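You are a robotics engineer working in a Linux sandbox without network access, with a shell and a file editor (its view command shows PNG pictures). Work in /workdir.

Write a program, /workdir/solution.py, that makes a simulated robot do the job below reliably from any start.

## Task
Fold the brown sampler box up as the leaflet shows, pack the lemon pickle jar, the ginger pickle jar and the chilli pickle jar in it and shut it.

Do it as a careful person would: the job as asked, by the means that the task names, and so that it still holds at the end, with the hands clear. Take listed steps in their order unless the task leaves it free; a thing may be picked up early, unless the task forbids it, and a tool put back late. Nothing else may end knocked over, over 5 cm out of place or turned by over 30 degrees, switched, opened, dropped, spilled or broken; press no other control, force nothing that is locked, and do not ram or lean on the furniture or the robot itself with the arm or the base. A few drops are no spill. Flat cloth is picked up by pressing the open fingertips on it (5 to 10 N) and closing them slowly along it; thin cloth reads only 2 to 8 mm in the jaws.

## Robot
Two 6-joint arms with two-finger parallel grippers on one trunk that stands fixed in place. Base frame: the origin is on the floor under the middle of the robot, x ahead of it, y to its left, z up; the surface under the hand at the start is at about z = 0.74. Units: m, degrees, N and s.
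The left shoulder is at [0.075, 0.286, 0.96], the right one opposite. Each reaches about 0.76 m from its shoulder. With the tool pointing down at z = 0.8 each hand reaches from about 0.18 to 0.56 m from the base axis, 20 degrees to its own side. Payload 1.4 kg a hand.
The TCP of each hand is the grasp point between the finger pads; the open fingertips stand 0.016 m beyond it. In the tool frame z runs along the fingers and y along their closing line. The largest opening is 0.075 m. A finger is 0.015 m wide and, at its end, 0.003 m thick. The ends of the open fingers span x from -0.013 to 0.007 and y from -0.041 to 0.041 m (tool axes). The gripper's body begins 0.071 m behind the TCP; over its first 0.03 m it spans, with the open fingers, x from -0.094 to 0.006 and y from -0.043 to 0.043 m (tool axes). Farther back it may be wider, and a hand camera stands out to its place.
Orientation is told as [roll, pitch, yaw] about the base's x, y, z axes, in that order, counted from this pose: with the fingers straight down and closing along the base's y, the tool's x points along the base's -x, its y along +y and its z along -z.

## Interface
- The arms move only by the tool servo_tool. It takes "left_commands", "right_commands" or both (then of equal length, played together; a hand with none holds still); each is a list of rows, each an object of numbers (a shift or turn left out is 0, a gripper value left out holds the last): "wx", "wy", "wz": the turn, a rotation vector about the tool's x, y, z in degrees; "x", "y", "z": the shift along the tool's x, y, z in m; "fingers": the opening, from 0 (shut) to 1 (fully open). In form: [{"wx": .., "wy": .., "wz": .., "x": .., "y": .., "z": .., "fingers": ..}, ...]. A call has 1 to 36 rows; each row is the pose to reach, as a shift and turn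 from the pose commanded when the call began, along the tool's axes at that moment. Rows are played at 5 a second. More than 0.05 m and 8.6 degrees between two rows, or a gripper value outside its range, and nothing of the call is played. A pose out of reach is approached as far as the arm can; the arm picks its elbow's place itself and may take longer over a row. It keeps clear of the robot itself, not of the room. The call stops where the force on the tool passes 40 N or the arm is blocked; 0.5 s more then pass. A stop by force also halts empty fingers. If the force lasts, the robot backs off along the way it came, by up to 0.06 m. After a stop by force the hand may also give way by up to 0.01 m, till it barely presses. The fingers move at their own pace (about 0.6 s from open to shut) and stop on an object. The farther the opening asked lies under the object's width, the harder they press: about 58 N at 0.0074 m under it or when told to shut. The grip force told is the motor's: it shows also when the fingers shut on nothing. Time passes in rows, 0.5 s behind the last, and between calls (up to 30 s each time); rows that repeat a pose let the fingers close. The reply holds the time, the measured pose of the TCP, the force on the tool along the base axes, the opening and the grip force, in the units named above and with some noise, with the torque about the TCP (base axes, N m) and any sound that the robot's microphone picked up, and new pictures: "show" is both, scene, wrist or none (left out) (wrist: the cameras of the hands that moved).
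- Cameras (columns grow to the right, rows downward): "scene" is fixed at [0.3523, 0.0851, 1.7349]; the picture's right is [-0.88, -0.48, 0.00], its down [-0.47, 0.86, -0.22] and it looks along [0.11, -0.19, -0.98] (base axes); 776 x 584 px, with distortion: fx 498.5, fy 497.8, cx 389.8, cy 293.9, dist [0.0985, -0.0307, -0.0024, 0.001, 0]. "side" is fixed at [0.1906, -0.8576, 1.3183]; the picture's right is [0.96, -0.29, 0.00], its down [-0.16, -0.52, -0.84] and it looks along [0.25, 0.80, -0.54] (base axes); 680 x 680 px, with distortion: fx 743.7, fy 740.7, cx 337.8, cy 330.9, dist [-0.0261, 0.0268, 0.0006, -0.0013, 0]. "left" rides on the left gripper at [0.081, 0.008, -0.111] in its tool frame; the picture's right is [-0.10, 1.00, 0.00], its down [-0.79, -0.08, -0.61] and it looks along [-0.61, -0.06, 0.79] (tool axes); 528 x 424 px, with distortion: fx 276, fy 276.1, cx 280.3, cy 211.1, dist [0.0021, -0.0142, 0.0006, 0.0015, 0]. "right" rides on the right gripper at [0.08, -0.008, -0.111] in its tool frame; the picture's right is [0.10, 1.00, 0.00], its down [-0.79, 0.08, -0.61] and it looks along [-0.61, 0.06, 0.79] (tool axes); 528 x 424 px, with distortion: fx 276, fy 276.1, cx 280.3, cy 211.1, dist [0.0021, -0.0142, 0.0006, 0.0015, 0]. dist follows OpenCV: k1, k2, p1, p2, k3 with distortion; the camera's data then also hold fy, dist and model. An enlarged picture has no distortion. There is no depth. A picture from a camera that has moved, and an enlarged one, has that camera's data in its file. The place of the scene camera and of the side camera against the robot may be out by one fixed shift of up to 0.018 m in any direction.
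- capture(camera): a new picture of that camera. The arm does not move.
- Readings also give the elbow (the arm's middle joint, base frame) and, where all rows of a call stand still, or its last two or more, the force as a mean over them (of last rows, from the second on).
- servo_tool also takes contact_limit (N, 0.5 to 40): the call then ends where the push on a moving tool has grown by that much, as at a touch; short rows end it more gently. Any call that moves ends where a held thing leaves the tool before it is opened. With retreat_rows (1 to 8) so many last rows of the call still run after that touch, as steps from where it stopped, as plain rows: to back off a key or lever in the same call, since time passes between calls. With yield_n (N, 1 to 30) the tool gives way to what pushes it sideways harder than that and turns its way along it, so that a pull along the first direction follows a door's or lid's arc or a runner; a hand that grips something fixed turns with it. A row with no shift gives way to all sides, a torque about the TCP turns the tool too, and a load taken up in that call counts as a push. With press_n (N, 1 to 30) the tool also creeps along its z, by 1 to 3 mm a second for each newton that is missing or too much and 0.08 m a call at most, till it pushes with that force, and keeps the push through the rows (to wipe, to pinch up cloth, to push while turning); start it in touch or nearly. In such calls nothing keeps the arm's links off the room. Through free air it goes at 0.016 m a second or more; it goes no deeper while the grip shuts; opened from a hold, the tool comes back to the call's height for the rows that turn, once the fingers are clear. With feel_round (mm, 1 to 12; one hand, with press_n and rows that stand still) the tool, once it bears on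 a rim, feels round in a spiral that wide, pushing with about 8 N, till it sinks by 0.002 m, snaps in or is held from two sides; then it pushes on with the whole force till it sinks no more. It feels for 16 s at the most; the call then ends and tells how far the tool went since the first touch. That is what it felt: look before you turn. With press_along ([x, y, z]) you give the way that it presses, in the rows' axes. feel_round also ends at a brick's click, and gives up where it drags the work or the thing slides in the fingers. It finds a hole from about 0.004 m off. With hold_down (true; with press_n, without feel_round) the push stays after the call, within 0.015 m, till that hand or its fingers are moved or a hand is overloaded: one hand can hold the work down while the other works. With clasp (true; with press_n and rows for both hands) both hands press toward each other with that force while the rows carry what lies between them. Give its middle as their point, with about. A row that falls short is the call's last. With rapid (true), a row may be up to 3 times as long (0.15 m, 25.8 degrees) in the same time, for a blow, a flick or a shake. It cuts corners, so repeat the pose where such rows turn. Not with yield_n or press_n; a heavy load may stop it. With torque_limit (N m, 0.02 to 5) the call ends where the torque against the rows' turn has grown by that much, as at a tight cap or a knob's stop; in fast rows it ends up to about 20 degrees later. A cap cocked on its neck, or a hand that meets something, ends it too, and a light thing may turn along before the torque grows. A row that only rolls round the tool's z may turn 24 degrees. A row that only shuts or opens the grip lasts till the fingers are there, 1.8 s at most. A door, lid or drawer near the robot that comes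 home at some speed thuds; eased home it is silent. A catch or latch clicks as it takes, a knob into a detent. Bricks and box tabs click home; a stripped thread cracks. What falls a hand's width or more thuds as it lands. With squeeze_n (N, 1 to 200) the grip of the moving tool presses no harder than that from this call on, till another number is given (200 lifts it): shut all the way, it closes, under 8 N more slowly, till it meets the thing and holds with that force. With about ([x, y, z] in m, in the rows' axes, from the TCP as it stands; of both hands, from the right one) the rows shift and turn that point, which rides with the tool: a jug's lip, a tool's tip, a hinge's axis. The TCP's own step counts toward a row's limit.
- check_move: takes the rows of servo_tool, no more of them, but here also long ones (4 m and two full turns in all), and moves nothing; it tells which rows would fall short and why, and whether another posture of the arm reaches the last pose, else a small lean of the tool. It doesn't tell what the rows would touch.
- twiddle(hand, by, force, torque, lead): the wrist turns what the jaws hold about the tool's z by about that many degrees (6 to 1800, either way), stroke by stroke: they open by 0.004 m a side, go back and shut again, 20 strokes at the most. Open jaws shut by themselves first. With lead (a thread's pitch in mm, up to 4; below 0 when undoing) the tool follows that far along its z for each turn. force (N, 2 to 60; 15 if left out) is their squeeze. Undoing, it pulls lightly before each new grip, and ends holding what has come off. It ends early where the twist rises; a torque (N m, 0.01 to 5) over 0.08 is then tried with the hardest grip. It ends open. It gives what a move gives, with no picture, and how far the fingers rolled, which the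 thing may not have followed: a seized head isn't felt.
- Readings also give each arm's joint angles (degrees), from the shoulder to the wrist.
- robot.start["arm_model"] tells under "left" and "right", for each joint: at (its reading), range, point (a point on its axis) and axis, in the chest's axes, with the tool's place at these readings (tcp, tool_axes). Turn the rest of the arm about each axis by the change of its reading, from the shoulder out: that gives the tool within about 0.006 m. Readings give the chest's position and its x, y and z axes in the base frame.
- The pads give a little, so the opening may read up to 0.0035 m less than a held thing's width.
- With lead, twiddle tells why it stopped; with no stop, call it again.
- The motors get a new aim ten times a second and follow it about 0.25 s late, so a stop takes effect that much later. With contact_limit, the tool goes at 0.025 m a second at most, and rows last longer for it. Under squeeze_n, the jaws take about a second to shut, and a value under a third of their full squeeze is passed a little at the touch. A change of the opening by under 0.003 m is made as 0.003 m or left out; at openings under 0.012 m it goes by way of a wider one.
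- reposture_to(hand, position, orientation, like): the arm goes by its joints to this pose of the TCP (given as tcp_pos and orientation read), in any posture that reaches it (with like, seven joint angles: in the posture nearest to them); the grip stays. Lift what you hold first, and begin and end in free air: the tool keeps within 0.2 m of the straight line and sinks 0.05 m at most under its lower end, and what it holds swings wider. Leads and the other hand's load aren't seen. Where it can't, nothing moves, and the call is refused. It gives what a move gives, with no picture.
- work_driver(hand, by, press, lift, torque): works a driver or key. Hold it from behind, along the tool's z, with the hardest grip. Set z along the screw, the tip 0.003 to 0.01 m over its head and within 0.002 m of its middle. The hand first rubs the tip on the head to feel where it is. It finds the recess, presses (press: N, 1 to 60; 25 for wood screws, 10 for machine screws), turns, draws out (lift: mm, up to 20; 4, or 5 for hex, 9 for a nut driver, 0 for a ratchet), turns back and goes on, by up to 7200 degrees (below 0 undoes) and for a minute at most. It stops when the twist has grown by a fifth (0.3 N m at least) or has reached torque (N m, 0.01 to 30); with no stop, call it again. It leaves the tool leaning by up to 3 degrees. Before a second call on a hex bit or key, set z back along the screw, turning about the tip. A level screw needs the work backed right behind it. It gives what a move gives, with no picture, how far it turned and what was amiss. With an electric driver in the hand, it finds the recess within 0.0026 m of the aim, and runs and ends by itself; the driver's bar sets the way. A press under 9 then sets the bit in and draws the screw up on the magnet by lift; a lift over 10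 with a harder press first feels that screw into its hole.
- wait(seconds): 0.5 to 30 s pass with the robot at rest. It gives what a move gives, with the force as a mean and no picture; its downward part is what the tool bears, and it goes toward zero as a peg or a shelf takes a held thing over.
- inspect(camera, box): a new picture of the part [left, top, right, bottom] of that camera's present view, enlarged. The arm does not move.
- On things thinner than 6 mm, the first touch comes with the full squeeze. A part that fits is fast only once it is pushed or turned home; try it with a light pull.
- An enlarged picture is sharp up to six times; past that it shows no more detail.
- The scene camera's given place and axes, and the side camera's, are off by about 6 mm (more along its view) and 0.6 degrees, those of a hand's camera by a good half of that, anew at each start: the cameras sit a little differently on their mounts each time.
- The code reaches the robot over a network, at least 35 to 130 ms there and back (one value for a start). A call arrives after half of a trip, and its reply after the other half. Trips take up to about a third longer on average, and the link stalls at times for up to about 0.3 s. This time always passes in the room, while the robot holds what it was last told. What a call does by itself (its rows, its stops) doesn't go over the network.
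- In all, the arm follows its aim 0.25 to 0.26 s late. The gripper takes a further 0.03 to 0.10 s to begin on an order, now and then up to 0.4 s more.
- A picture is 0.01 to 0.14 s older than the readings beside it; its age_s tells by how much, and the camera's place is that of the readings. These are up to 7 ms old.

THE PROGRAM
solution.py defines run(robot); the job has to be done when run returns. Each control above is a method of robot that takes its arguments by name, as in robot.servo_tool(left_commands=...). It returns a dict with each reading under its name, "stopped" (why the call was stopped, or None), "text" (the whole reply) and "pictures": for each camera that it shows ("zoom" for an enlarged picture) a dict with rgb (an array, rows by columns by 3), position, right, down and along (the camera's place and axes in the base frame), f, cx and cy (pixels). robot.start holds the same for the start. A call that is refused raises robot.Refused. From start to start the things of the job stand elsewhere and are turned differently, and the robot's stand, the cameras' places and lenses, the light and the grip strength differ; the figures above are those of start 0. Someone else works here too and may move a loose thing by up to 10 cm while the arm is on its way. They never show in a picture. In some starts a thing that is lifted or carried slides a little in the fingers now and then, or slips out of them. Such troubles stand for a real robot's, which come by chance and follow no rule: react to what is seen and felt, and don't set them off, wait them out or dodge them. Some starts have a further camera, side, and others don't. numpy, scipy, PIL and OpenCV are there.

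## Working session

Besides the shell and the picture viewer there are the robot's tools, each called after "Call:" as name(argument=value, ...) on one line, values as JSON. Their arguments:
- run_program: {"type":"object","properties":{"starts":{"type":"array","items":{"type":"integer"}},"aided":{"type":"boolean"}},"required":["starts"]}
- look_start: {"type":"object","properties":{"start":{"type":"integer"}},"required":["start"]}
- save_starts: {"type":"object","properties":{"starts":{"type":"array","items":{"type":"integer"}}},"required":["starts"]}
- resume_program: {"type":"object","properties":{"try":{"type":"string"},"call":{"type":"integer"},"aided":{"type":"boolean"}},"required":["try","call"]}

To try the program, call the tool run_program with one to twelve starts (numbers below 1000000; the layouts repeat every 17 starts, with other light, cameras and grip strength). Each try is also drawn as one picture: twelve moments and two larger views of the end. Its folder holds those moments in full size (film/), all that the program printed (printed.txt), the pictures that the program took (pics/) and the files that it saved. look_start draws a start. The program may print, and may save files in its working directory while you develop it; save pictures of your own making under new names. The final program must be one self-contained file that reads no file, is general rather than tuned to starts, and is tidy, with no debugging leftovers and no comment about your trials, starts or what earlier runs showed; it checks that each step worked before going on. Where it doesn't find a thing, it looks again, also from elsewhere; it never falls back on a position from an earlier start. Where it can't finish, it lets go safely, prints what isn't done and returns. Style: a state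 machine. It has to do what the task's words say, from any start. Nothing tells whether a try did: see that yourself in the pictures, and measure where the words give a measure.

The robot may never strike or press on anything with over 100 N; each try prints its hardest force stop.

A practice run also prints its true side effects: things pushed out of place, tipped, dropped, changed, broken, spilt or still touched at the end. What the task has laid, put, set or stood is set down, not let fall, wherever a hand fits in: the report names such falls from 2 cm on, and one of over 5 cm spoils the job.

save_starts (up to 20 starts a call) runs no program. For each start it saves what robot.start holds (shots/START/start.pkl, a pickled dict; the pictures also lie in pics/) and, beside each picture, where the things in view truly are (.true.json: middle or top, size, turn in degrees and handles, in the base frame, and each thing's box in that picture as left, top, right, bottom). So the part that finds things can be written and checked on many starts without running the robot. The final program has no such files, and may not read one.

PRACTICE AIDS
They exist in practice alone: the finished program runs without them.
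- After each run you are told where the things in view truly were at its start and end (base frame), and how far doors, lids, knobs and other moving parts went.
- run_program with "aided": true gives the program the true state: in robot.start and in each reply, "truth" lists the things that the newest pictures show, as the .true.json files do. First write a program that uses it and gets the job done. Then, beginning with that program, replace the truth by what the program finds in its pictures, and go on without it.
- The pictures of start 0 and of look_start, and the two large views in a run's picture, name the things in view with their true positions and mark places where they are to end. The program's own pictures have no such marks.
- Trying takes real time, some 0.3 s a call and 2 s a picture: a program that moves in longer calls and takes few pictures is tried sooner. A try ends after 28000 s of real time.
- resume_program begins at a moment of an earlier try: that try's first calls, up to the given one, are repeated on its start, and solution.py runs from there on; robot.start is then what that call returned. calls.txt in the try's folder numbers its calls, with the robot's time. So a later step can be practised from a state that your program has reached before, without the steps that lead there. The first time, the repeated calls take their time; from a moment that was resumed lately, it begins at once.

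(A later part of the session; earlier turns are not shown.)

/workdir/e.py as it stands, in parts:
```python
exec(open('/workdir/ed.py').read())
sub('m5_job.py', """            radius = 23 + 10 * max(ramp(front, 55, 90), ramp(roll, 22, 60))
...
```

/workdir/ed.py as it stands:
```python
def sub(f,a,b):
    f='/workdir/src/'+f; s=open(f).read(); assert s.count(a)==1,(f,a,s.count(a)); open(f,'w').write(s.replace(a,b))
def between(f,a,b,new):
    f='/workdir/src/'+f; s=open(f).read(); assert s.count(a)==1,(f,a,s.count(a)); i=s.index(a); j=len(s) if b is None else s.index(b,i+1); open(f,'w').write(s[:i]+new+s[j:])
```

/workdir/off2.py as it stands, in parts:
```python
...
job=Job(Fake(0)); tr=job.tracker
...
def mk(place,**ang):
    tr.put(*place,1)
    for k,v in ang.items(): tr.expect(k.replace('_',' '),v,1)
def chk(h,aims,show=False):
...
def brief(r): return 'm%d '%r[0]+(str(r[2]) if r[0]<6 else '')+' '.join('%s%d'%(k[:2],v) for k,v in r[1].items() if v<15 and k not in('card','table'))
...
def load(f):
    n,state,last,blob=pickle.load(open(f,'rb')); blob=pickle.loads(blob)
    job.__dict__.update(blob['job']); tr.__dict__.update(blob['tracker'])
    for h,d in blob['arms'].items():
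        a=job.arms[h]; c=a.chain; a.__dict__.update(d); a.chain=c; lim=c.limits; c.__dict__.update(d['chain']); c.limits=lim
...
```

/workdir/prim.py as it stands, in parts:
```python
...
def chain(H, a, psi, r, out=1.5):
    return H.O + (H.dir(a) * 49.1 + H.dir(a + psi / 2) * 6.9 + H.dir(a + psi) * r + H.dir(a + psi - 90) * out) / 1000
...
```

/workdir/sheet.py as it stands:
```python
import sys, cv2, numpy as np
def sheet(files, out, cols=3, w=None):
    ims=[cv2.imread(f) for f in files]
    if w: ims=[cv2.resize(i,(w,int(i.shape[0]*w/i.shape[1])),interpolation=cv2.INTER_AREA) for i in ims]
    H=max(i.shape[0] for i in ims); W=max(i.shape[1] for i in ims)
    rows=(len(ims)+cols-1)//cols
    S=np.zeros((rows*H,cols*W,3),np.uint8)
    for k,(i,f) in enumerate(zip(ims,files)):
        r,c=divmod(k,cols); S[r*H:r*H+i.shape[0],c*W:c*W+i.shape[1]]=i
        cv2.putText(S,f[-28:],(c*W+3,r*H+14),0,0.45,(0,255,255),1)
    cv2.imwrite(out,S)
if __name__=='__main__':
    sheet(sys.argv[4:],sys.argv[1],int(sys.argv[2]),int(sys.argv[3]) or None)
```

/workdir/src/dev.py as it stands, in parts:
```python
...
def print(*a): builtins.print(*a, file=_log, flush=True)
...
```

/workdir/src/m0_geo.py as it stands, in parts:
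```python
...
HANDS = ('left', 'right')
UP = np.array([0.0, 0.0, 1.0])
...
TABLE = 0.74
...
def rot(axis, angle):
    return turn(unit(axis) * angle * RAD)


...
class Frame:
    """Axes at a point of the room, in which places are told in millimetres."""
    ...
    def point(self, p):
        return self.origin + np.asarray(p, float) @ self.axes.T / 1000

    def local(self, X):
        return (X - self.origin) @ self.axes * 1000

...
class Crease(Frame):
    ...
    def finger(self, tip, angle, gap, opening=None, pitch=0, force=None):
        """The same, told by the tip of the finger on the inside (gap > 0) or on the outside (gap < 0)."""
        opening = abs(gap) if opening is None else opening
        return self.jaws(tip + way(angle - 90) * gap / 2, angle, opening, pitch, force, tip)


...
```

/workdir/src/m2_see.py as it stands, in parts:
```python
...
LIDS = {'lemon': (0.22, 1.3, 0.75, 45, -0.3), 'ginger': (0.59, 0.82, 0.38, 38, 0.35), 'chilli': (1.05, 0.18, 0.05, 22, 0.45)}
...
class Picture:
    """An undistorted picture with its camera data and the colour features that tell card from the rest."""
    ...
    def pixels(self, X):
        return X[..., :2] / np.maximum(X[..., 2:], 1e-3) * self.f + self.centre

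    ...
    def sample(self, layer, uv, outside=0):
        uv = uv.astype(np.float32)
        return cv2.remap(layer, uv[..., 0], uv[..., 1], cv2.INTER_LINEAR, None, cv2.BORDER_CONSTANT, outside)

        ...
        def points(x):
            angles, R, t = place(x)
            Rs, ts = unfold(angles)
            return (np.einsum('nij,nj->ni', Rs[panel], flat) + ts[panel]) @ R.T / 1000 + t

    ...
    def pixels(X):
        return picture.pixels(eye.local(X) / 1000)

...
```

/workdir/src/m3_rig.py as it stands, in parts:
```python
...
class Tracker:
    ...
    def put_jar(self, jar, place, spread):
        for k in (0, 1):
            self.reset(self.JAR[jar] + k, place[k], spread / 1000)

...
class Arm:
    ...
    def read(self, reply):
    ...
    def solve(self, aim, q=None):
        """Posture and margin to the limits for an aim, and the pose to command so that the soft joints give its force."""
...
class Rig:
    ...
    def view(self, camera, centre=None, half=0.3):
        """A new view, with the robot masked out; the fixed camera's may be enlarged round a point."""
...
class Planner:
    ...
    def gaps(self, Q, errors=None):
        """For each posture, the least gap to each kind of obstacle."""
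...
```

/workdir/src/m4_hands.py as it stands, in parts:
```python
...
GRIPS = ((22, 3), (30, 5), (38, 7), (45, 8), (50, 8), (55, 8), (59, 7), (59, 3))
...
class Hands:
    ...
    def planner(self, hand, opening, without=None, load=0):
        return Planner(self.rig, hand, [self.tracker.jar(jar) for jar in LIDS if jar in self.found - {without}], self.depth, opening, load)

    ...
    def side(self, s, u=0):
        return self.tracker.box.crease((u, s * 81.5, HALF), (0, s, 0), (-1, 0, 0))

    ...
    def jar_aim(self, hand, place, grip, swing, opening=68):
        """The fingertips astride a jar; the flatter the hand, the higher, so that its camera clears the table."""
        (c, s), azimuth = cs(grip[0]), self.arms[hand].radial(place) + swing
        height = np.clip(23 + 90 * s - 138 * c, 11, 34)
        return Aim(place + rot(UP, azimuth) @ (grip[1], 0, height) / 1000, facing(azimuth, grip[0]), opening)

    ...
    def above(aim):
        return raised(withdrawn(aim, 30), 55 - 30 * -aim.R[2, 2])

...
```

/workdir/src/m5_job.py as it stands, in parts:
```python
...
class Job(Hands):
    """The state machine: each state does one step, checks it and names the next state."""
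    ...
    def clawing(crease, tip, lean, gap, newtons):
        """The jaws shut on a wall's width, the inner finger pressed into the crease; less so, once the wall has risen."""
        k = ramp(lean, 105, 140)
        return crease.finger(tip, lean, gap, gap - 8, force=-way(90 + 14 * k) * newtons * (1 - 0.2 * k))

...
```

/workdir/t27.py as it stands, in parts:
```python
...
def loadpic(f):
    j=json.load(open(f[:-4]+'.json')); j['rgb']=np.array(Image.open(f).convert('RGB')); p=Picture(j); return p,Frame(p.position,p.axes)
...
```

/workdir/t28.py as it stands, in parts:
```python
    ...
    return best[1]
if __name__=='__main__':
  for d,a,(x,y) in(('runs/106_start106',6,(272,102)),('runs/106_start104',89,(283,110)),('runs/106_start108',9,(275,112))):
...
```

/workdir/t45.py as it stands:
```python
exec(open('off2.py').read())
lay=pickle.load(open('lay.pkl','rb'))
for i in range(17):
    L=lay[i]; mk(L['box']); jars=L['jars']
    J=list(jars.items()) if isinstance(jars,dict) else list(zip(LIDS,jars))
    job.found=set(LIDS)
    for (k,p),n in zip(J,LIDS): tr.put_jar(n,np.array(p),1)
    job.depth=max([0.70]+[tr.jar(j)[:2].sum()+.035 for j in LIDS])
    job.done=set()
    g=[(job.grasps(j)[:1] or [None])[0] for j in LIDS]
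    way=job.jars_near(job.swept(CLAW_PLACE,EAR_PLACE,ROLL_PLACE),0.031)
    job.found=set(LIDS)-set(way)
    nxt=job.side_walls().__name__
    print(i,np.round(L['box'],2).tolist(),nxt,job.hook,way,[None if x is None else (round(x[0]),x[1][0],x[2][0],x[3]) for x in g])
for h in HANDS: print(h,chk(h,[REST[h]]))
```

```bash
cd /workdir && sed -i 's/way=job/wy=job/; s/set(way)/set(wy)/; s/job.hook,way/job.hook,wy/' t45.py && python3 t45.py
```

```text
0 [0.34, -0.12, 58.0] claw_wall [-1, 50, 145] ['lemon'] [(12, 'r', 22, 0), None, (13, 'l', 30, 0)]
1 [0.38, -0.11, 41.0] pull_blank [-1, -50, 145] ['lemon', 'ginger', 'chilli'] [(15, 'l', 22, 0), (15, 'l', 22, 0), (12, 'l', 22, -25)]
2 [0.34, -0.08, 68.0] claw_wall [-1, 0, 145] ['lemon', 'chilli'] [(15, 'l', 22, 0), (13, 'l', 30, 0), (8, 'l', 38, 0)]
3 [0.43, -0.12, 70.0] claw_wall [1, -50, 135] [] [(-14, 'l', 59, 0), (13, 'l', 30, 0), (13, 'l', 30, 0)]
4 [0.34, -0.21, 55.0] claw_wall [1, 25, 138] ['ginger', 'chilli'] [(13, 'l', 30, 0), (15, 'l', 22, 0), (15, 'l', 22, 0)]
5 [0.31, -0.09, 46.0] claw_wall [-1, 0, 145] [] [(15, 'l', 22, 0), (13, 'l', 30, 0), (-10, 'l', 59, -25)]
6 [0.31, -0.19, 51.0] claw_wall [1, 25, 138] ['ginger', 'chilli'] [(-7, 'l', 59, 0), (15, 'l', 22, 0), (13, 'l', 30, 0)]
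7 [0.4, -0.06, 16.0] claw_wall [-1, -25, 145] ['lemon', 'ginger', 'chilli'] [(11, 'l', 38, 0), (15, 'l', 22, 0), (13, 'l', 30, 0)]
8 [0.32, -0.12, 52.0] claw_wall [-1, 50, 145] ['lemon'] [(15, 'l', 22, 0), (8, 'l', 38, 25), None]
9 [0.34, -0.14, 71.0] claw_wall [-1, 50, 145] ['ginger'] [(15, 'l', 22, 0), (11, 'l', 38, 0), (13, 'l', 30, 0)]
10 [0.44, 0.02, 50.0] claw_wall [-1, -50, 145] [] [(13, 'l', 30, 0), (11, 'l', 38, 0), None]
11 [0.41, -0.08, 50.0] claw_wall [1, -50, 138] ['lemon'] [(10, 'l', 22, 0), (15, 'l', 22, 0), (13, 'l', 30, 0)]
12 [0.33, -0.13, 35.0] claw_wall [-1, -50, 145] ['ginger', 'chilli'] [(8, 'l', 45, 0), (15, 'l', 22, 0), (15, 'l', 22, 0)]
13 [0.5, -0.16, 65.0] pull_blank [-1, 0, 145] ['lemon', 'ginger'] [(10, 'l', 22, 0), (15, 'l', 22, 0), (-11, 'l', 55, -25)]
14 [0.38, -0.14, 30.0] claw_wall [1, 25, 138] ['chilli'] [(5, 'l', 45, 0), (-4, 'l', 50, -25), (14, 'l', 22, 0)]
15 [0.34, -0.19, 51.0] claw_wall [1, 0, 138] ['lemon', 'ginger', 'chilli'] [(15, 'l', 22, 0), (11, 'l', 38, 0), (15, 'l', 22, 0)]
16 [0.34, -0.04, 52.0] claw_wall [-1, 0, 145] ['lemon'] [(10, 'l', 22, 0), (15, 'l', 22, 0), (13, 'l', 30, 0)]
left (15, {'table': 210, 'wall': 141, 'jar': 316, 'leaflet': 487, 'chest': 128, 'head': 100, 'card': 38, 'arm': 494}, array([  7.,  -4., 111.,  72.,  90.,   7.]))
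right (15, {'table': 210, 'wall': 655, 'jar': 598, 'leaflet': 64, 'chest': 128, 'head': 116, 'card': 38, 'arm': 494}, array([-25.,   2., 106.,  72.,  90., -25.]))
```

```bash
cd /workdir && cat > t46.py <<'E'
exec(open('off2.py').read())
lay=pickle.load(open('lay.pkl','rb'))
def setup(i):
    L=lay[i]; mk(L['box']); jars=L['jars']
    J=list(jars.items()) if isinstance(jars,dict) else list(zip(LIDS,jars))
    job.found=set(LIDS)
    for (k,p),n in zip(J,LIDS): tr.put_jar(n,np.array(p),1)
    job.depth=max([0.70]+[tr.jar(j)[:2].sum()+.035 for j in LIDS]); job.done=set()
if __name__=='__main__':
  for i,jar in ((0,'ginger'),(8,'chilli'),(10,'chilli')):
    setup(i); p=tr.jar(jar); print(i,jar,(p*1000),[tr.jar(j)[:2]*1000 for j in LIDS],job.depth)
    for h in HANDS:
        print(' ',h,round(np.linalg.norm((p-job.arms[h].chain.points[0])[:2])*1000))
        P=job.planner(h,68,jar)
        for g in GRIPS[2::2]+GRIPS[-1:]:
          for sw in (0,25,-25):
            aim=job.jar_aim(h,p,g,sw); Q=[];q=None;M=[]
            for a in (job.above(aim),aim): q,m,_=job.arms[h].solve(a,q); Q.append(q); M.append(m)
            if min(M)>-3: print('    ',g,sw,round(min(M)),{k:round(v.min()*1000) for k,v in P.gaps(np.array(Q)).items() if v.min()<.005 and k not in('table','arm')})
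  setup(1); job.found=set()
  P=job.planner('right',74)
  for top,u,s in itertools.product((145,135),(0,-25,25,-50,50),(-1,1)):
    crease, lean = job.side(s, u), min(top, 138) if s > 0 else top
    aims = [crease.finger(np.array([-14, 0, z]), 87, 74) for z in (45, 0)] + [job.clawing(crease, np.zeros(3), lean + 3, 45, 27)]
    x,y,_=crease.point((60,0,0)); print(top,u,s,brief(chk('right',aims)),round((x-y-.3)*707))
E
python3 t46.py; grep -c . runs/109_start*/log.txt; grep '^==' runs/109_start103/log.txt | head -12
```

```text
0 ginger [ 641. -131.  740.] [array([472.,  58.]), array([ 641., -131.]), array([616., 123.])] 0.774
  left 723
     (50, 8) 0 -2 {'leaflet': -57, 'card': 0}
     (50, 8) 25 -3 {'leaflet': -65, 'card': -18}
     (50, 8) -25 -3 {'leaflet': -57}
     (59, 7) 0 10 {'leaflet': -49}
     (59, 7) 25 -1 {'leaflet': -59, 'card': -10}
     (59, 7) -25 -1 {'leaflet': -51}
     (59, 3) 0 17 {'leaflet': -45}
     (59, 3) 25 -1 {'leaflet': -56, 'card': -7}
     (59, 3) -25 -1 {'leaflet': -48}
  right 605
     (38, 7) 0 48 {'leaflet': -79}
     (38, 7) 25 42 {'leaflet': -81}
     (38, 7) -25 42 {'leaflet': -73}
     (50, 8) 0 59 {'leaflet': -79}
     (50, 8) 25 57 {'leaflet': -82}
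     (50, 8) -25 57 {'leaflet': -72}
     (59, 7) 0 60 {'leaflet': -70}
     (59, 7) 25 59 {'leaflet': -73}
     (59, 7) -25 59 {'leaflet': -62, 'card': 0}
     (59, 3) 0 59 {'leaflet': -69}
     (59, 3) 25 59 {'leaflet': -73}
     (59, 3) -25 59 {'leaflet': -59, 'card': 0}
8 chilli [655. -84. 740.] [array([524.,  84.]), array([630.,  23.]), array([655., -84.])] 0.7
  left 708
     (50, 8) 0 -1 {'leaflet': -40}
     (50, 8) 25 -2 {'leaflet': -48, 'card': 1}
     (50, 8) -25 -2 {'leaflet': -35}
     (59, 7) 0 29 {'leaflet': -30}
     (59, 7) 25 7 {'leaflet': -42, 'card': 5}
     (59, 7) -25 7 {'leaflet': -30}
     (59, 3) 0 32 {'leaflet': -27}
     (59, 3) 25 14 {'leaflet': -39, 'card': 4}
     (59, 3) -25 14 {'leaflet': -27}
  right 633
     (38, 7) 0 30 {'leaflet': -59}
     (38, 7) 25 19 {'leaflet': -61}
     (38, 7) -25 19 {'leaflet': -54}
     (50, 8) 0 54 {'leaflet': -59}
     (50, 8) 25 49 {'leaflet': -61}
     (50, 8) -25 49 {'leaflet': -53}
     (59, 7) 0 58 {'leaflet': -51}
     (59, 7) 25 55 {'leaflet': -54}
     (59, 7) -25 55 {'leaflet': -43, 'card': 2}
     (59, 3) 0 59 {'leaflet': -49}
     (59, 3) 25 56 {'leaflet': -54}
     (59, 3) -25 56 {'leaflet': -40, 'card': 1}
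10 chilli [747.  -3. 740.] [array([639., 212.]), array([679., 127.]), array([747.,  -3.])] 0.886
  left 751
     (59, 7) 0 -2 {'leaflet': -4, 'card': -14}
     (59, 3) 0 -2 {'leaflet': -5, 'card': -18}
     (59, 3) 25 -3 {'leaflet': -9, 'card': -11}
     (59, 3) -25 -3 {'leaflet': 4, 'card': -7}
  right 748
     (59, 7) 0 -2 {'leaflet': -21}
     (59, 7) 25 -3 {'leaflet': -55}
     (59, 7) -25 -3 {'leaflet': -29, 'card': -9}
     (59, 3) 0 -1 {'leaflet': -23}
     (59, 3) 25 -3 {'leaflet': -55}
     (59, 3) -25 -3 {'leaflet': -28, 'card': -14}
145 0 -1 m29 le-4 273
145 0 1 m31  -10
145 -25 -1 m29 le-2 271
145 -25 1 m34  -11
145 25 -1 m28 le-5 274
145 25 1 m27  -8
145 -50 -1 m29 le0 269
145 -50 1 m37  -13
145 50 -1 m23 le-7 276
145 50 1 m22  -6
135 0 -1 m33 le-4 273
135 0 1 m34  -10
135 -25 -1 m37 le-2 271
135 -25 1 m37  -11
135 25 -1 m28 le-5 274
135 25 1 m29  -8
135 -50 -1 m39 le0 269
135 -50 1 m40  -13
135 50 -1 m23 le-7 276
135 50 1 m25  -6
runs/109_start112/log.txt:125
runs/109_start119/log.txt:83
runs/109_start120/log.txt:111
runs/109_start121/log.txt:113
runs/109_start122/log.txt:51
runs/109_start123/log.txt:89
runs/109_start124/log.txt:113
runs/109_start126/log.txt:94grep: runs/109_start103/log.txt: No such file or directory
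```

```bash
cd /workdir && cat > t47.py <<'E'
import json,glob,numpy as np,pickle
lay=pickle.load(open('lay.pkl','rb'))
for i in range(17):
    T={}
    for f in glob.glob(f'shots/{i}/**/*.true.json',recursive=True):
        d=json.load(open(f)); d=d if isinstance(d,list) else d.get('things',d)
        for t in d: T[t['name']]=t
    l=[t for n,t in T.items() if 'leaf' in n]
    if i==0: print(l, list(T))
    J=lay[i]['jars']; J=np.array(list(J.values()) if isinstance(J,dict) else J)
    if l:
        t=l[0]; c=t['centre']; print(i,'a %.3f b %.3f z %.3f yaw %.0f tilt %.0f'%(c[0]+c[1],c[0]-c[1],c[2],t['yaw'],t['tilt']),t['size'],' jars ab',[(round(p[0]+p[1],2),round(p[0]-p[1],2)) for p in J.tolist()])
    else: print(i,'none')
E
python3 t47.py; python3 sheet.py v/a.png 3 528 shots/0/pics/*scene.png shots/1/pics/*scene.png shots/8/pics/*scene.png shots/10/pics/*scene.png shots/13/pics/*scene.png shots/3/pics/*scene.png
```

```text
[] ['brown sampler box', 'lemon pickle jar', 'brown sampler box inside', 'ginger pickle jar', 'chilli pickle jar', 'brown sampler box back wall', 'brown sampler box left back ear', 'brown sampler box left side', 'brown sampler box lid', 'brown sampler box right back ear', 'brown sampler box left lid wing', 'brown sampler box right front ear', 'brown sampler box right side', 'brown sampler box front wall', 'brown sampler box left front ear', 'brown sampler box right lid wing']
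0 none
1 none
2 none
3 none
4 none
5 none
6 none
7 none
8 none
9 none
10 none
11 none
12 none
13 none
14 none
15 none
16 none
```

View /workdir/v/a.png

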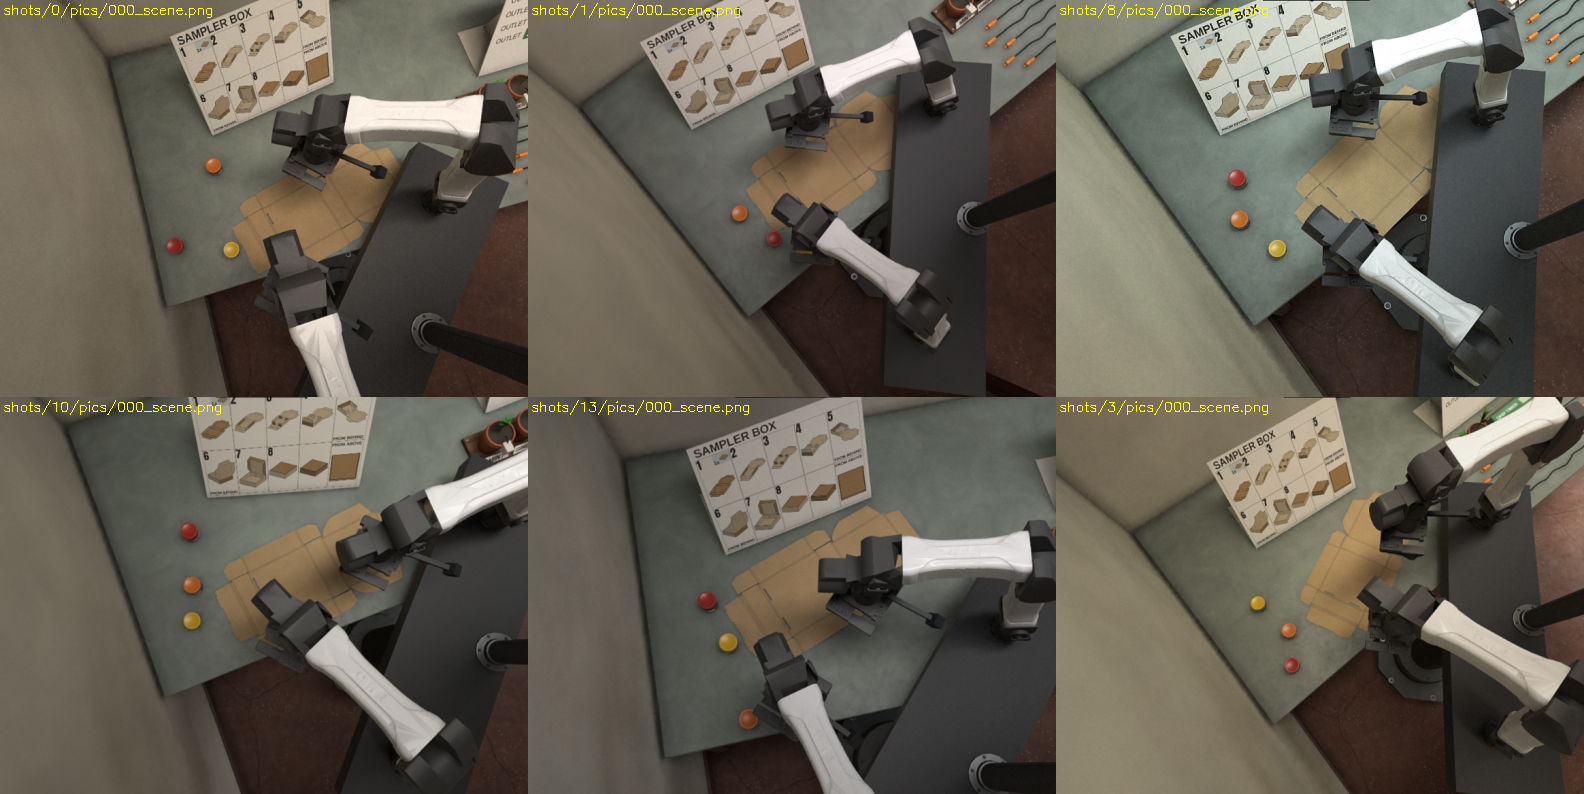

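```bash
cd /workdir && sed -n 1,75p src/m2_see.py; grep -n "^def \|^class " src/m0_geo.py src/m1_box.py src/m2_see.py; sed -n '/^def spot_box/,/^def fit_rim/p' src/m2_see.py | head -60; cat t27.py | head -20
```

```text
# ---------------------------------------------------------------- seeing

# The colours of the jars' lids: redness, yellowness and hue, and the least chroma and redness, as in shadow.
LIDS = {'lemon': (0.22, 1.3, 0.75, 45, -0.3), 'ginger': (0.59, 0.82, 0.38, 38, 0.35), 'chilli': (1.05, 0.18, 0.05, 22, 0.45)}
LID_HEIGHT = TABLE + 0.0365
CLEAR_LID = 4


class Picture:
    """An undistorted picture with its camera data and the colour features that tell card from the rest."""

    def __init__(self, data):
        rgb = data['rgb']
        self.f, self.centre = data['f'], np.array([data['cx'], data['cy']])
        if 'dist' in data:
            K = np.array([[self.f, 0, data['cx']], [0, data.get('fy', self.f), data['cy']], [0, 0, 1]])
            plain = K.copy()
            plain[1, 1] = self.f
            rgb = cv2.undistort(np.maximum(rgb, 1), K, np.array(data['dist'], float), None, plain)
        self.rgb = rgb
        self.position = np.array(data['position'], float)
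        u, _, v = np.linalg.svd(np.stack([data['right'], data['down'], data['along']], 1))
        self.axes = u @ v
        r, g, b = np.log(cv2.GaussianBlur(rgb.astype(np.float32), (0, 0), 0.7) + 6).transpose(2, 0, 1)
        self.warmth, self.redness, self.light = g - b + 0.3 * (r - g), r - g, (r + g) / 2
        self.hidden = cv2.dilate((rgb.max(2) == 0).astype(np.float32), np.ones((5, 5)))

    def pixels(self, X):
        return X[..., :2] / np.maximum(X[..., 2:], 1e-3) * self.f + self.centre

    def hide(self, corners, margin):
        """Leaves out the part of the picture that a convex body covers; its corners are in the camera's axes."""
        a, b = corners[corners[:, 2] > 0.02][:, None], corners[corners[:, 2] <= 0.02][None]
        if len(a):
            cut = a + (b - a) * (a[..., 2:] - 0.02) / (a[..., 2:] - b[..., 2:])
            uv = self.pixels(np.vstack([a[:, 0], cut.reshape(-1, 3)]))
            hull = cv2.convexHull(np.round(np.clip(uv, -9000, 9000)).astype(np.int32))
            cv2.fillConvexPoly(self.hidden, hull, 1)
            cv2.polylines(self.hidden, [hull], True, 1, 2 * margin + 1)

    def hide_balls(self, centres, radii):
        for X, r in zip(centres, radii):
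            if X[2] > r:
                size = r * self.f * np.linalg.norm(X) / X[2] ** 2
                cv2.circle(self.hidden, tuple(np.round(self.pixels(X)).astype(int).tolist()), int(size) + 1, 1, -1)

    def lid_colour(self, jar):
        """How like the colour of this jar's lid each pixel is. Gloss pales a lid, but leaves its hue."""
        redness, yellowness, true_hue, chroma, palest = LIDS[jar]
        r, g, b = cv2.GaussianBlur(self.rgb.astype(np.float32), (0, 0), 0.7).transpose(2, 0, 1)
        hue = (g - b) / np.maximum(r - b, 1)
        away = np.hypot(self.redness - redness, self.warmth - 0.3 * self.redness - yellowness)
        like = ramp(away, 0.55, 0.35) * ramp(r - b, chroma, 1.33 * chroma) * ramp(np.abs(hue - true_hue), 0.19, 0.14) * (self.redness > palest)
        like *= ramp(self.light - cv2.dilate(self.light * (like > 0.5), np.ones((31, 31))), -0.65, -0.45)
        share = cv2.blur(like, (51, 51)) + 1e-4
        lid_hue, lid_chroma, lid_light = (cv2.blur(layer * like, (51, 51)) / share for layer in (hue, r - b, self.light))
        gloss = ramp(np.abs(hue - lid_hue), 0.14, 0.09) * ramp((r - b) / (lid_chroma + 1), 0.35, 0.5) * ramp(self.light - lid_light, 0, 0.1)
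        return np.maximum(like, gloss * ramp(share, 0.01, 0.03))

    def sample(self, layer, uv, outside=0):
        uv = uv.astype(np.float32)
        return cv2.remap(layer, uv[..., 0], uv[..., 1], cv2.INTER_LINEAR, None, cv2.BORDER_CONSTANT, outside)

    def cuts(self, uv, normal, reach):
        """Warmth, light and cover along the normals through these points."""
        grid = uv[:, None] + np.arange(-reach - 4, reach + 5)[None, :, None] * normal[:, None]
        along = (normal[:, ::-1] * [1, -1])[:, None]
        warmth, light = (np.mean([self.sample(layer, grid + k * along) for k in (-3, -1.5, 0, 1.5, 3)], 0)
                         for layer in (self.warmth, self.light))
        return warmth, light, np.maximum(self.sample(self.hidden, grid + 2 * along, 1), self.sample(self.hidden, grid - 2 * along, 1))


def at(cut, k):
    return cut[:, 4 + k:cut.shape[1] - 4 + k]

src/m0_geo.py:28:def unit(v):
src/m0_geo.py:33:def cs(angle):
src/m0_geo.py:37:def turn(vector):
src/m0_geo.py:42:def rot(axis, angle):
src/m0_geo.py:46:def rotvec(R):
src/m0_geo.py:50:def frame(z, x):
src/m0_geo.py:57:def facing(azimuth, pitch=0):
src/m0_geo.py:62:def steps(a, b, d=8):
src/m0_geo.py:66:def skew(v):
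src/m0_geo.py:70:def bearing(v):
src/m0_geo.py:79:class Frame:
src/m0_geo.py:99:def way(angle):
src/m0_geo.py:105:class Crease(Frame):
src/m0_geo.py:122:def lying(x, y, heading):
src/m0_geo.py:127:class Chain:
src/m1_box.py:4:def mirrored(half):
src/m1_box.py:8:def blank():
src/m1_box.py:36:def unfold(angles):
src/m1_box.py:47:class Outline:
src/m2_see.py:9:class Picture:
src/m2_see.py:73:def at(cut, k):
src/m2_see.py:77:def drop(cut):
src/m2_see.py:81:def ramp(x, low, high):
src/m2_see.py:85:def thinned(strength):
src/m2_see.py:90:def card_edges(picture, uv, normal, tags, reach):
src/m2_see.py:103:def align(edges, A, start, scatter, weight):
src/m2_see.py:134:def fit_outline(picture, x0, P, outline, score, guess=None):
src/m2_see.py:164:def hand_pieces(opening):
src/m2_see.py:172:def finger_outline():
src/m2_see.py:182:def finger_edges(picture, uv, normal, tags, reach):
src/m2_see.py:187:def fit_mount(picture, position, axes):
src/m2_see.py:199:def box_outline(edges, place):
src/m2_see.py:214:def lid_rim(*heights):
src/m2_see.py:218:def spot_lid(picture, eye, jar):
src/m2_see.py:239:def fit_rim(picture, eye, place, patch):
src/m2_see.py:256:def spot_box(picture, eye, surface, centre, headings):
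def spot_box(picture, eye, surface, centre, headings):
    """The likeliest places and headings of a box with these surface points, by its brown shape in a picture."""
    cell = 0.005
    ticks = np.arange(-120, 121) * cell
    grid = np.stack(np.meshgrid(centre[0] + ticks, centre[1] + ticks, TABLE), -1)[:, :, 0]
    uv = picture.pixels(eye.local(grid) / 1000)
    seen = 1 - picture.sample(picture.hidden, uv, 1)
    warmth, redness, light = (picture.sample(layer, uv) for layer in (picture.warmth, picture.redness, picture.light))
    near = (seen > 0.5) & (np.linalg.norm(grid[..., :2] - centre[:2], axis=2) < 0.3)
    table, bright = np.percentile(warmth[near], 15), np.percentile(light[near], 60)
    card = ramp(warmth - table, 0.17, 0.27) * ramp(redness, 0.5, 0.4) * ramp(light - bright, -1.0, -0.7)
    found = []
    for heading in headings:
        X = lying(*centre[:2], heading).point(surface)
        X = eye.origin + (X - eye.origin) * (TABLE - eye.origin[2]) / (X[:, 2:] - eye.origin[2])
        ij = np.clip(np.round((X[:, :2] - centre[:2]) / cell).astype(int) + 80, 0, 160)
        shape = np.zeros((161, 161), np.uint8)
        shape[ij[:, 1], ij[:, 0]] = 1
        shape = cv2.morphologyEx(shape, cv2.MORPH_CLOSE, np.ones((3, 3)))
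        template = 2.0 * shape - cv2.dilate(shape, np.ones((11, 11)))
        score = cv2.filter2D((2 * card - 1) * seen, -1, template, borderType=cv2.BORDER_CONSTANT) * (near | (seen <= 0.5))
        best = np.unravel_index(np.argmax(score), score.shape)
        found.append((score[best], *grid[best][:2], heading))
    return [place[1:] for place in sorted(found, reverse=True)[:4]]
exec(open('off2.py').read())
from PIL import Image
import os
lay=pickle.load(open('lay.pkl','rb'))
def pics():
    for d in sorted(glob.glob('runs/*_start*')):
        no=int(d.split('/')[1][:3]); st=int(d.split('start')[1])
        if no<75 or not os.path.exists(d+'/snap000.pkl'): continue
        for f in sorted(glob.glob(d+'/pics/*.png')):
            n=int(os.path.basename(f)[:3]); cam=f[:-4].split('_')[-1]
            if n<=16 and cam in('left','right','scene'): yield f,st,cam
    for i in range(17):
        for cam in('left','right','scene'): yield f'shots/{i}/pics/000_{cam}.png',i,cam
def loadpic(f):
    j=json.load(open(f[:-4]+'.json')); j['rgb']=np.array(Image.open(f).convert('RGB')); p=Picture(j); return p,Frame(p.position,p.axes)
if __name__=='__main__':
    print(lay[0]['jars']); S=collections.defaultdict(list); miss=[]; false=[]; n=0
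    for f,st,cam in pics():
        p,eye=loadpic(f); J=lay[st%17]['jars']
        for jar in LIDS:
```

```bash
cd /workdir && sed -n 1,125p src/m0_geo.py && cat >> src/m2_see.py <<'E'


def standing(x, y, azimuth):
    """The frame of the leaflet with the middle of its foot here: across it, up along it, and out of its face."""
    return Frame(np.array([x, y, TABLE]), rot(UP, azimuth - 90) @ rot([1, 0, 0], 90 - LEAFLET_LEAN))


def spot_leaflet(picture, eye):
    """The frame of the leaflet, by how much whiter a picture is inside its rim than outside, or None."""
    def contrast(feet, azimuth, inset):
        board, values = standing(0, 0, azimuth), []
        for width, length in (LEAFLET - (2 * inset, 2 * inset), LEAFLET + (2 * inset, 2 * inset)):
            rim = np.c_[border * (width, length) + (0, LEAFLET[1] / 2), np.zeros(len(border))]
            uv = picture.pixels(eye.local(np.c_[feet, np.zeros(len(feet))][:, None] + board.point(rim)) / 1000)
            values += [picture.sample(white, uv), picture.sample(picture.hidden, uv, 1)]
        score = (np.clip(values[0] - values[2], -0.3, 0.35) * (values[1] + values[3] < 0.1)).mean(1)
        return score.max(), *feet[score.argmax()], azimuth

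    white, k = np.log(cv2.GaussianBlur(picture.rgb.min(2).astype(np.float32), (0, 0), 1) + 6), np.linspace(-0.47, 0.47, 9)
    border = np.array([(a, b) for a in k for b in (-0.5, 0.5)] + [(a, b) for a in (-0.5, 0.5) for b in k])
    best = 0, 0.6, -0.2, -30
    for step, count, inset in ((15, 30, 10), (4, 6, 5), (1.5, 4, 3)):
        offsets = np.arange(-count, count + 1) * step / 1000
        feet = np.array(list(itertools.product(best[1] + offsets, best[2] + offsets)))
        best = max(contrast(feet, best[3] + turned, inset) for turned in np.arange(-min(count, 14), min(count, 14) + 1) * step / 3)
    return (standing(*best[1:]) if best[0] > 0.08 else None), best
E
python3 - <<'E'
exec(open('/workdir/ed.py').read())
sub('m2_see.py',"CLEAR_LID = 4\n","CLEAR_LID = 4\nLEAFLET, LEAFLET_LEAN = np.array([420, 297]), 30\n")
E
cat > t48.py <<'E'
exec(open('t27.py').read().split("if __name__")[0])
import time
out=[]
for lean in (25,30,35):
  LEAFLET_LEAN=lean; S=[]
  for i in range(17):
    p,eye=loadpic(f'shots/{i}/pics/000_scene.png'); t=time.time(); F,b=spot_leaflet(p,eye); S.append(b[0])
    if lean==30:
        print(i,'%.3f %.3f %.3f %.0f'%b,'%.1fs'%(time.time()-t))
        im=p.rgb[:,:,::-1].copy(); uv=p.pixels(eye.local(standing(*b[1:]).point(np.array([[-210,0,0],[210,0,0],[210,297,0],[-210,297,0]])))/1000)
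        cv2.polylines(im,[uv.astype(np.int32)],True,(0,0,255),1); cv2.imwrite(f'v/l{i}.png',im[:330])
  print(lean,np.mean(S)*1000)
E
python3 t48.py; python3 sheet.py v/a.png 4 420 v/l{0,1,2,3,4,5,6,7,8,9,10,11,12,13,14,15}.png
```

```text
"""Folds the sampler box in the leaflet's order, packs the three jars and shuts the lid.

Lengths are metres in the base frame and millimetres in the box frame (u towards the front
wall, v towards the near side wall, z up from the table). Angles are degrees unless noted.
"""
import collections
import contextlib
import itertools
import math
import re

import cv2
import numpy as np
from scipy.spatial import cKDTree
from scipy.spatial.transform import Rotation

HANDS = ('left', 'right')
UP = np.array([0.0, 0.0, 1.0])
ALONG = np.array([0.0, 1.0, 0.0])
DOWN = np.diag([-1.0, 1.0, -1.0])
TABLE = 0.74
TIP = 0.016
RAD = math.pi / 180


# ---------------------------------------------------------------- geometry

def unit(v):
    v = np.asarray(v, float)
    return v / np.linalg.norm(v, axis=-1, keepdims=True)


def cs(angle):
    return math.cos(angle * RAD), math.sin(angle * RAD)


def turn(vector):
    """Rotation matrix of a rotation vector in radians."""
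    return cv2.Rodrigues(np.array(vector, float))[0]


def rot(axis, angle):
    return turn(unit(axis) * angle * RAD)


def rotvec(R):
    return Rotation.from_matrix(R).as_rotvec()


def frame(z, x):
    """Tool axes with the fingers along z and the camera towards x."""
    z = unit(z)
    x = unit(np.asarray(x, float) - z * (z @ x))
    return np.stack([x, np.cross(z, x), z], 1)


def facing(azimuth, pitch=0):
    """Tool pointing down, camera behind it, fingers pitched forward towards the azimuth."""
    return rot(UP, azimuth) @ rot([0, 1, 0], -pitch) @ DOWN


def steps(a, b, d=8):
    return list(np.linspace(a, b, int(math.ceil(abs(b - a) / d)) + 1))[1:]


def skew(v):
    return np.array([[0, -v[2], v[1]], [v[2], 0, -v[0]], [-v[1], v[0], 0]])


def bearing(v):
    return math.degrees(math.atan2(v[1], v[0]))


# A pose of the point midway between the fingertips, with the opening in mm and the force
# that the hand is to exert at a point (at the fingertips unless given).
Aim = collections.namedtuple('Aim', 'tip R opening force at', defaults=(None,) * 5)


class Frame:
    """Axes at a point of the room, in which places are told in millimetres."""

    def __init__(self, origin, axes):
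        self.origin, self.axes = np.asarray(origin, float), np.asarray(axes, float)

    def point(self, p):
        return self.origin + np.asarray(p, float) @ self.axes.T / 1000

    def local(self, X):
        return (X - self.origin) @ self.axes * 1000

    def aim(self, tip, fingers, camera, opening=None, force=None, at=None):
        return Aim(self.point(tip), frame(self.axes @ fingers, self.axes @ camera), opening,
                   None if force is None else self.axes @ force, None if at is None else self.point(at))

    def crease(self, point, outward, camera):
        return Crease(self.point(point), self.axes @ np.array([outward, camera, UP], float).T)


def way(angle):
    """Direction of a panel that is folded up by this angle, in the axes of its crease."""
    c, s = cs(angle)
    return np.array([c, 0, s])


class Crease(Frame):
    """Axes at a crease: outward, along it towards the hand's camera, and towards the inside face."""

    def jaws(self, tip, angle, opening, pitch=0, force=None, at=None):
        """The jaws parallel to a panel at this angle, pitched over towards the camera."""
        c, s = cs(pitch)
        return self.aim(tip, -way(angle) * c - ALONG * s, ALONG, opening, force, at)

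    def astride(self, angle, opening, radius, pitch=0, force=None):
        return self.jaws(way(angle) * radius, angle, opening, pitch, force)

    def finger(self, tip, angle, gap, opening=None, pitch=0, force=None):
        """The same, told by the tip of the finger on the inside (gap > 0) or on the outside (gap < 0)."""
        opening = abs(gap) if opening is None else opening
        return self.jaws(tip + way(angle - 90) * gap / 2, angle, opening, pitch, force, tip)


def lying(x, y, heading):
    """The frame of the box when it lies at this place."""
    return Frame([x, y, TABLE], rot(UP, heading))

25 178.48624
0 0.197 0.586 -0.389 -39 1.0s
1 0.164 0.585 -0.351 -56 1.1s
2 0.186 0.378 -0.391 -36 0.9s
3 0.200 0.624 -0.331 -52 1.1s
4 0.113 0.319 -0.106 -46 0.9s
5 0.124 0.244 -0.255 23 0.7s
6 0.176 0.371 -0.420 -49 0.6s
7 0.182 0.532 -0.294 -51 0.7s
8 0.175 0.555 -0.337 -60 0.8s
9 0.167 0.555 -0.289 -56 1.0s
10 0.217 0.567 -0.221 -62 1.1s
11 0.120 0.170 0.065 -1 0.8s
12 0.127 0.532 -0.570 1 0.9s
13 0.246 0.638 -0.302 -34 1.0s
14 0.108 0.384 -0.324 -96 1.0s
15 0.134 0.165 -0.001 -6 1.0s
16 0.178 0.536 -0.234 -54 1.0s
30 165.37285
35 172.8357
```

View /workdir/v/a.png

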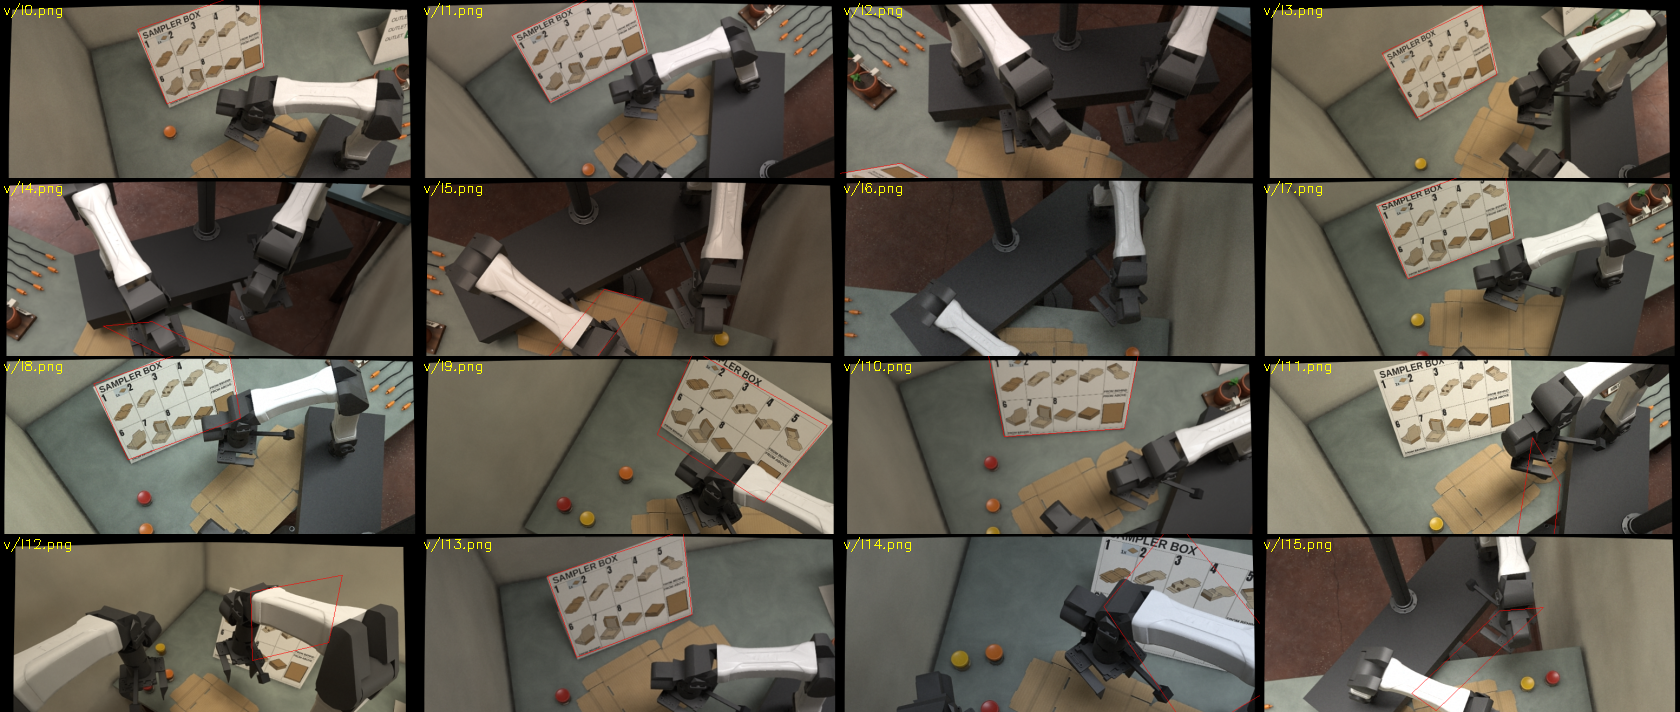

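```bash
cd /workdir && cat > t49.py <<'E'
exec(open('t27.py').read().split("if __name__")[0])
from scipy.optimize import minimize
class F2(Fake):
    Refused=KeyError
    def capture(s,camera): return dict(text='',pictures=s.start['pictures'])
def viewof(i,cam='scene'):
    j=Job(F2(i)); v=j.rig.view(cam); return v.picture,j.tracker.eye(v)
if __name__=='__main__':
  for i in (0,1,3,7,8,10,13,16,11):
    p,eye=viewof(i); b=spot_leaflet(p,eye)[1]
    white=np.log(cv2.GaussianBlur(p.rgb.min(2).astype(np.float32),(0,0),1.5)+6); k=np.linspace(-.47,.47,40)
    border=np.array([(a,b) for a in k for b in(-.5,.5)]+[(a,b) for a in(-.5,.5) for b in k])
    def sc(x,inset):
        global LEAFLET_LEAN
        LEAFLET_LEAN=x[3]; B=standing(x[0]/1000,x[1]/1000,x[2]); V=[]
        for s in(-1,1):
            rim=np.c_[border*(x[4]+2*s*inset,x[5]+2*s*inset)+(0,x[5]/2),np.zeros(len(border))]; uv=p.pixels(eye.local(B.point(rim))/1000)[None]
            V+=[p.sample(white,uv),p.sample(p.hidden,uv,1)]
        return -(np.clip(V[0]-V[2],-.3,1)*(V[1]+V[3]<.1)).mean()
    best=None
    for lean in (20,25,30,35):
        x=np.array([b[1]*1000,b[2]*1000,b[3],lean,420,297])
        for inset in (6,3): r=minimize(sc,x,args=(inset,),method='Nelder-Mead',options=dict(initial_simplex=np.vstack([x,x+np.diag([5,5,2,3,8,8])]),maxfev=900)); x=r.x
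        if best is None or r.fun<best.fun: best=r
    LEAFLET_LEAN=30; print(i,best.x,round(best.fun,2))
E
python3 t49.py; for d in runs/*_start*; do [ -f $d/snap000.pkl ] && echo $(( ${d##*start} % 17 )); done | sort -n | uniq -c | tr '\n' ' '
```

```text
0 [ 579. -389.  -36.   31.  429.  302.] -0.28
1 [ 582. -352.  -54.   32.  431.  298.] -0.29
3 [ 616. -331.  -49.   31.  429.  305.] -0.31
7 [ 532. -296.  -50.   31.  428.  304.] -0.32
8 [ 545. -341.  -56.   37.  434.  291.] -0.28
10 [ 567. -222.  -62.   30.  417.  244.] -0.28
13 [ 634. -301.  -33.   29.  425.  306.] -0.39
16 [ 537. -232.  -55.   31.  424.  276.] -0.26
11 [ 552. -246.  -63.   25.  421.  286.] -0.28
      3 0       2 1       2 2       5 3       2 4       5 5       2 6       3 7       1 9       4 10       2 13       1 14 
```

```bash
cd /workdir && sed -i 's/np.array(\[420, 297\]), 30/np.array([428, 303]), 31/' src/m2_see.py && cat > t48.py <<'E'
exec(open('t49.py').read().split("if __name__")[0])
for i in range(17):
    p,eye=viewof(i); F,b=spot_leaflet(p,eye)
    print(i,'%.3f %.3f %.3f %.0f'%b)
    im=(p.rgb[:,:,::-1]*(1-.5*p.hidden[...,None])).astype(np.uint8); uv=p.pixels(eye.local(standing(*b[1:]).point(np.array([[-214,0,0],[214,0,0],[214,303,0],[-214,303,0]])))/1000)
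    cv2.polylines(im,[uv.astype(np.int32)],True,(0,0,255),2); cv2.imwrite(f'v/l{i}.png',im)
E
python3 t48.py; python3 sheet.py v/a.png 4 400 v/l{2,4,5,6,8,9,11,12,14,15,16,10}.png
```

```text
Traceback (most recent call last):
  File "/workdir/t48.py", line 1, in <module>
    exec(open('t49.py').read().split("if __name__")[0])
    ~~~~^^^^^^^^^^^^^^^^^^^^^^^^^^^^^^^^^^^^^^^^^^^^^^^
  File "<string>", line 1
    exec(open('t27.py').read().split("
                                     ^
SyntaxError: unterminated string literal (detected at line 1)
```

View /workdir/v/a.png

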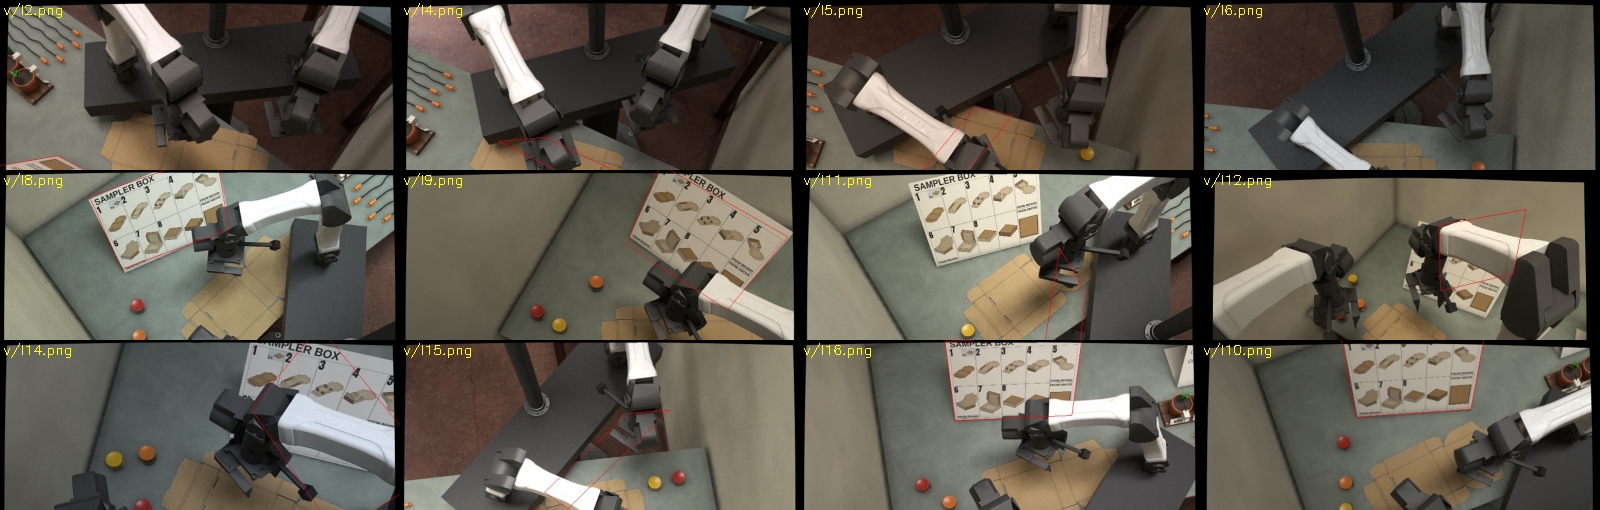

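```bash
cd /workdir && cat > lp.py <<'E'
exec(open('/workdir/off2.py').read())
from PIL import Image
lay=pickle.load(open('/workdir/lay.pkl','rb'))
def loadpic(f):
    j=json.load(open(f[:-4]+'.json')); j['rgb']=np.array(Image.open(f).convert('RGB')); p=Picture(j); return p,Frame(p.position,p.axes)
class F2(Fake):
    Refused=KeyError
    def capture(s,camera): return dict(text='',pictures=s.start['pictures'])
def viewof(i,cam='scene'):
    j=Job(F2(i)); v=j.rig.view(cam); return v.picture,j.tracker.eye(v)
E
sed -i '1s/.*/exec(open("lp.py").read())/' t48.py; python3 t48.py; python3 sheet.py v/a.png 4 400 v/l{2,4,5,6,8,9,11,12,14,15,16,10}.png
```

```text
0 0.231 0.580 -0.390 -36
1 0.256 0.581 -0.351 -54
2 0.221 0.371 -0.391 -34
3 0.311 0.616 -0.331 -49
4 0.201 0.407 -0.413 -45
5 0.204 0.484 -0.339 -26
6 0.274 0.364 -0.419 -46
7 0.238 0.532 -0.297 -50
8 0.193 0.547 -0.339 -56
9 0.210 0.576 -0.301 -60
10 0.154 0.560 -0.225 -62
11 0.218 0.551 -0.247 -63
12 0.100 0.425 0.238 -94
13 0.320 0.634 -0.301 -33
14 0.110 0.526 0.078 -85
15 0.117 0.414 0.093 -77
16 0.151 0.537 -0.237 -54
```

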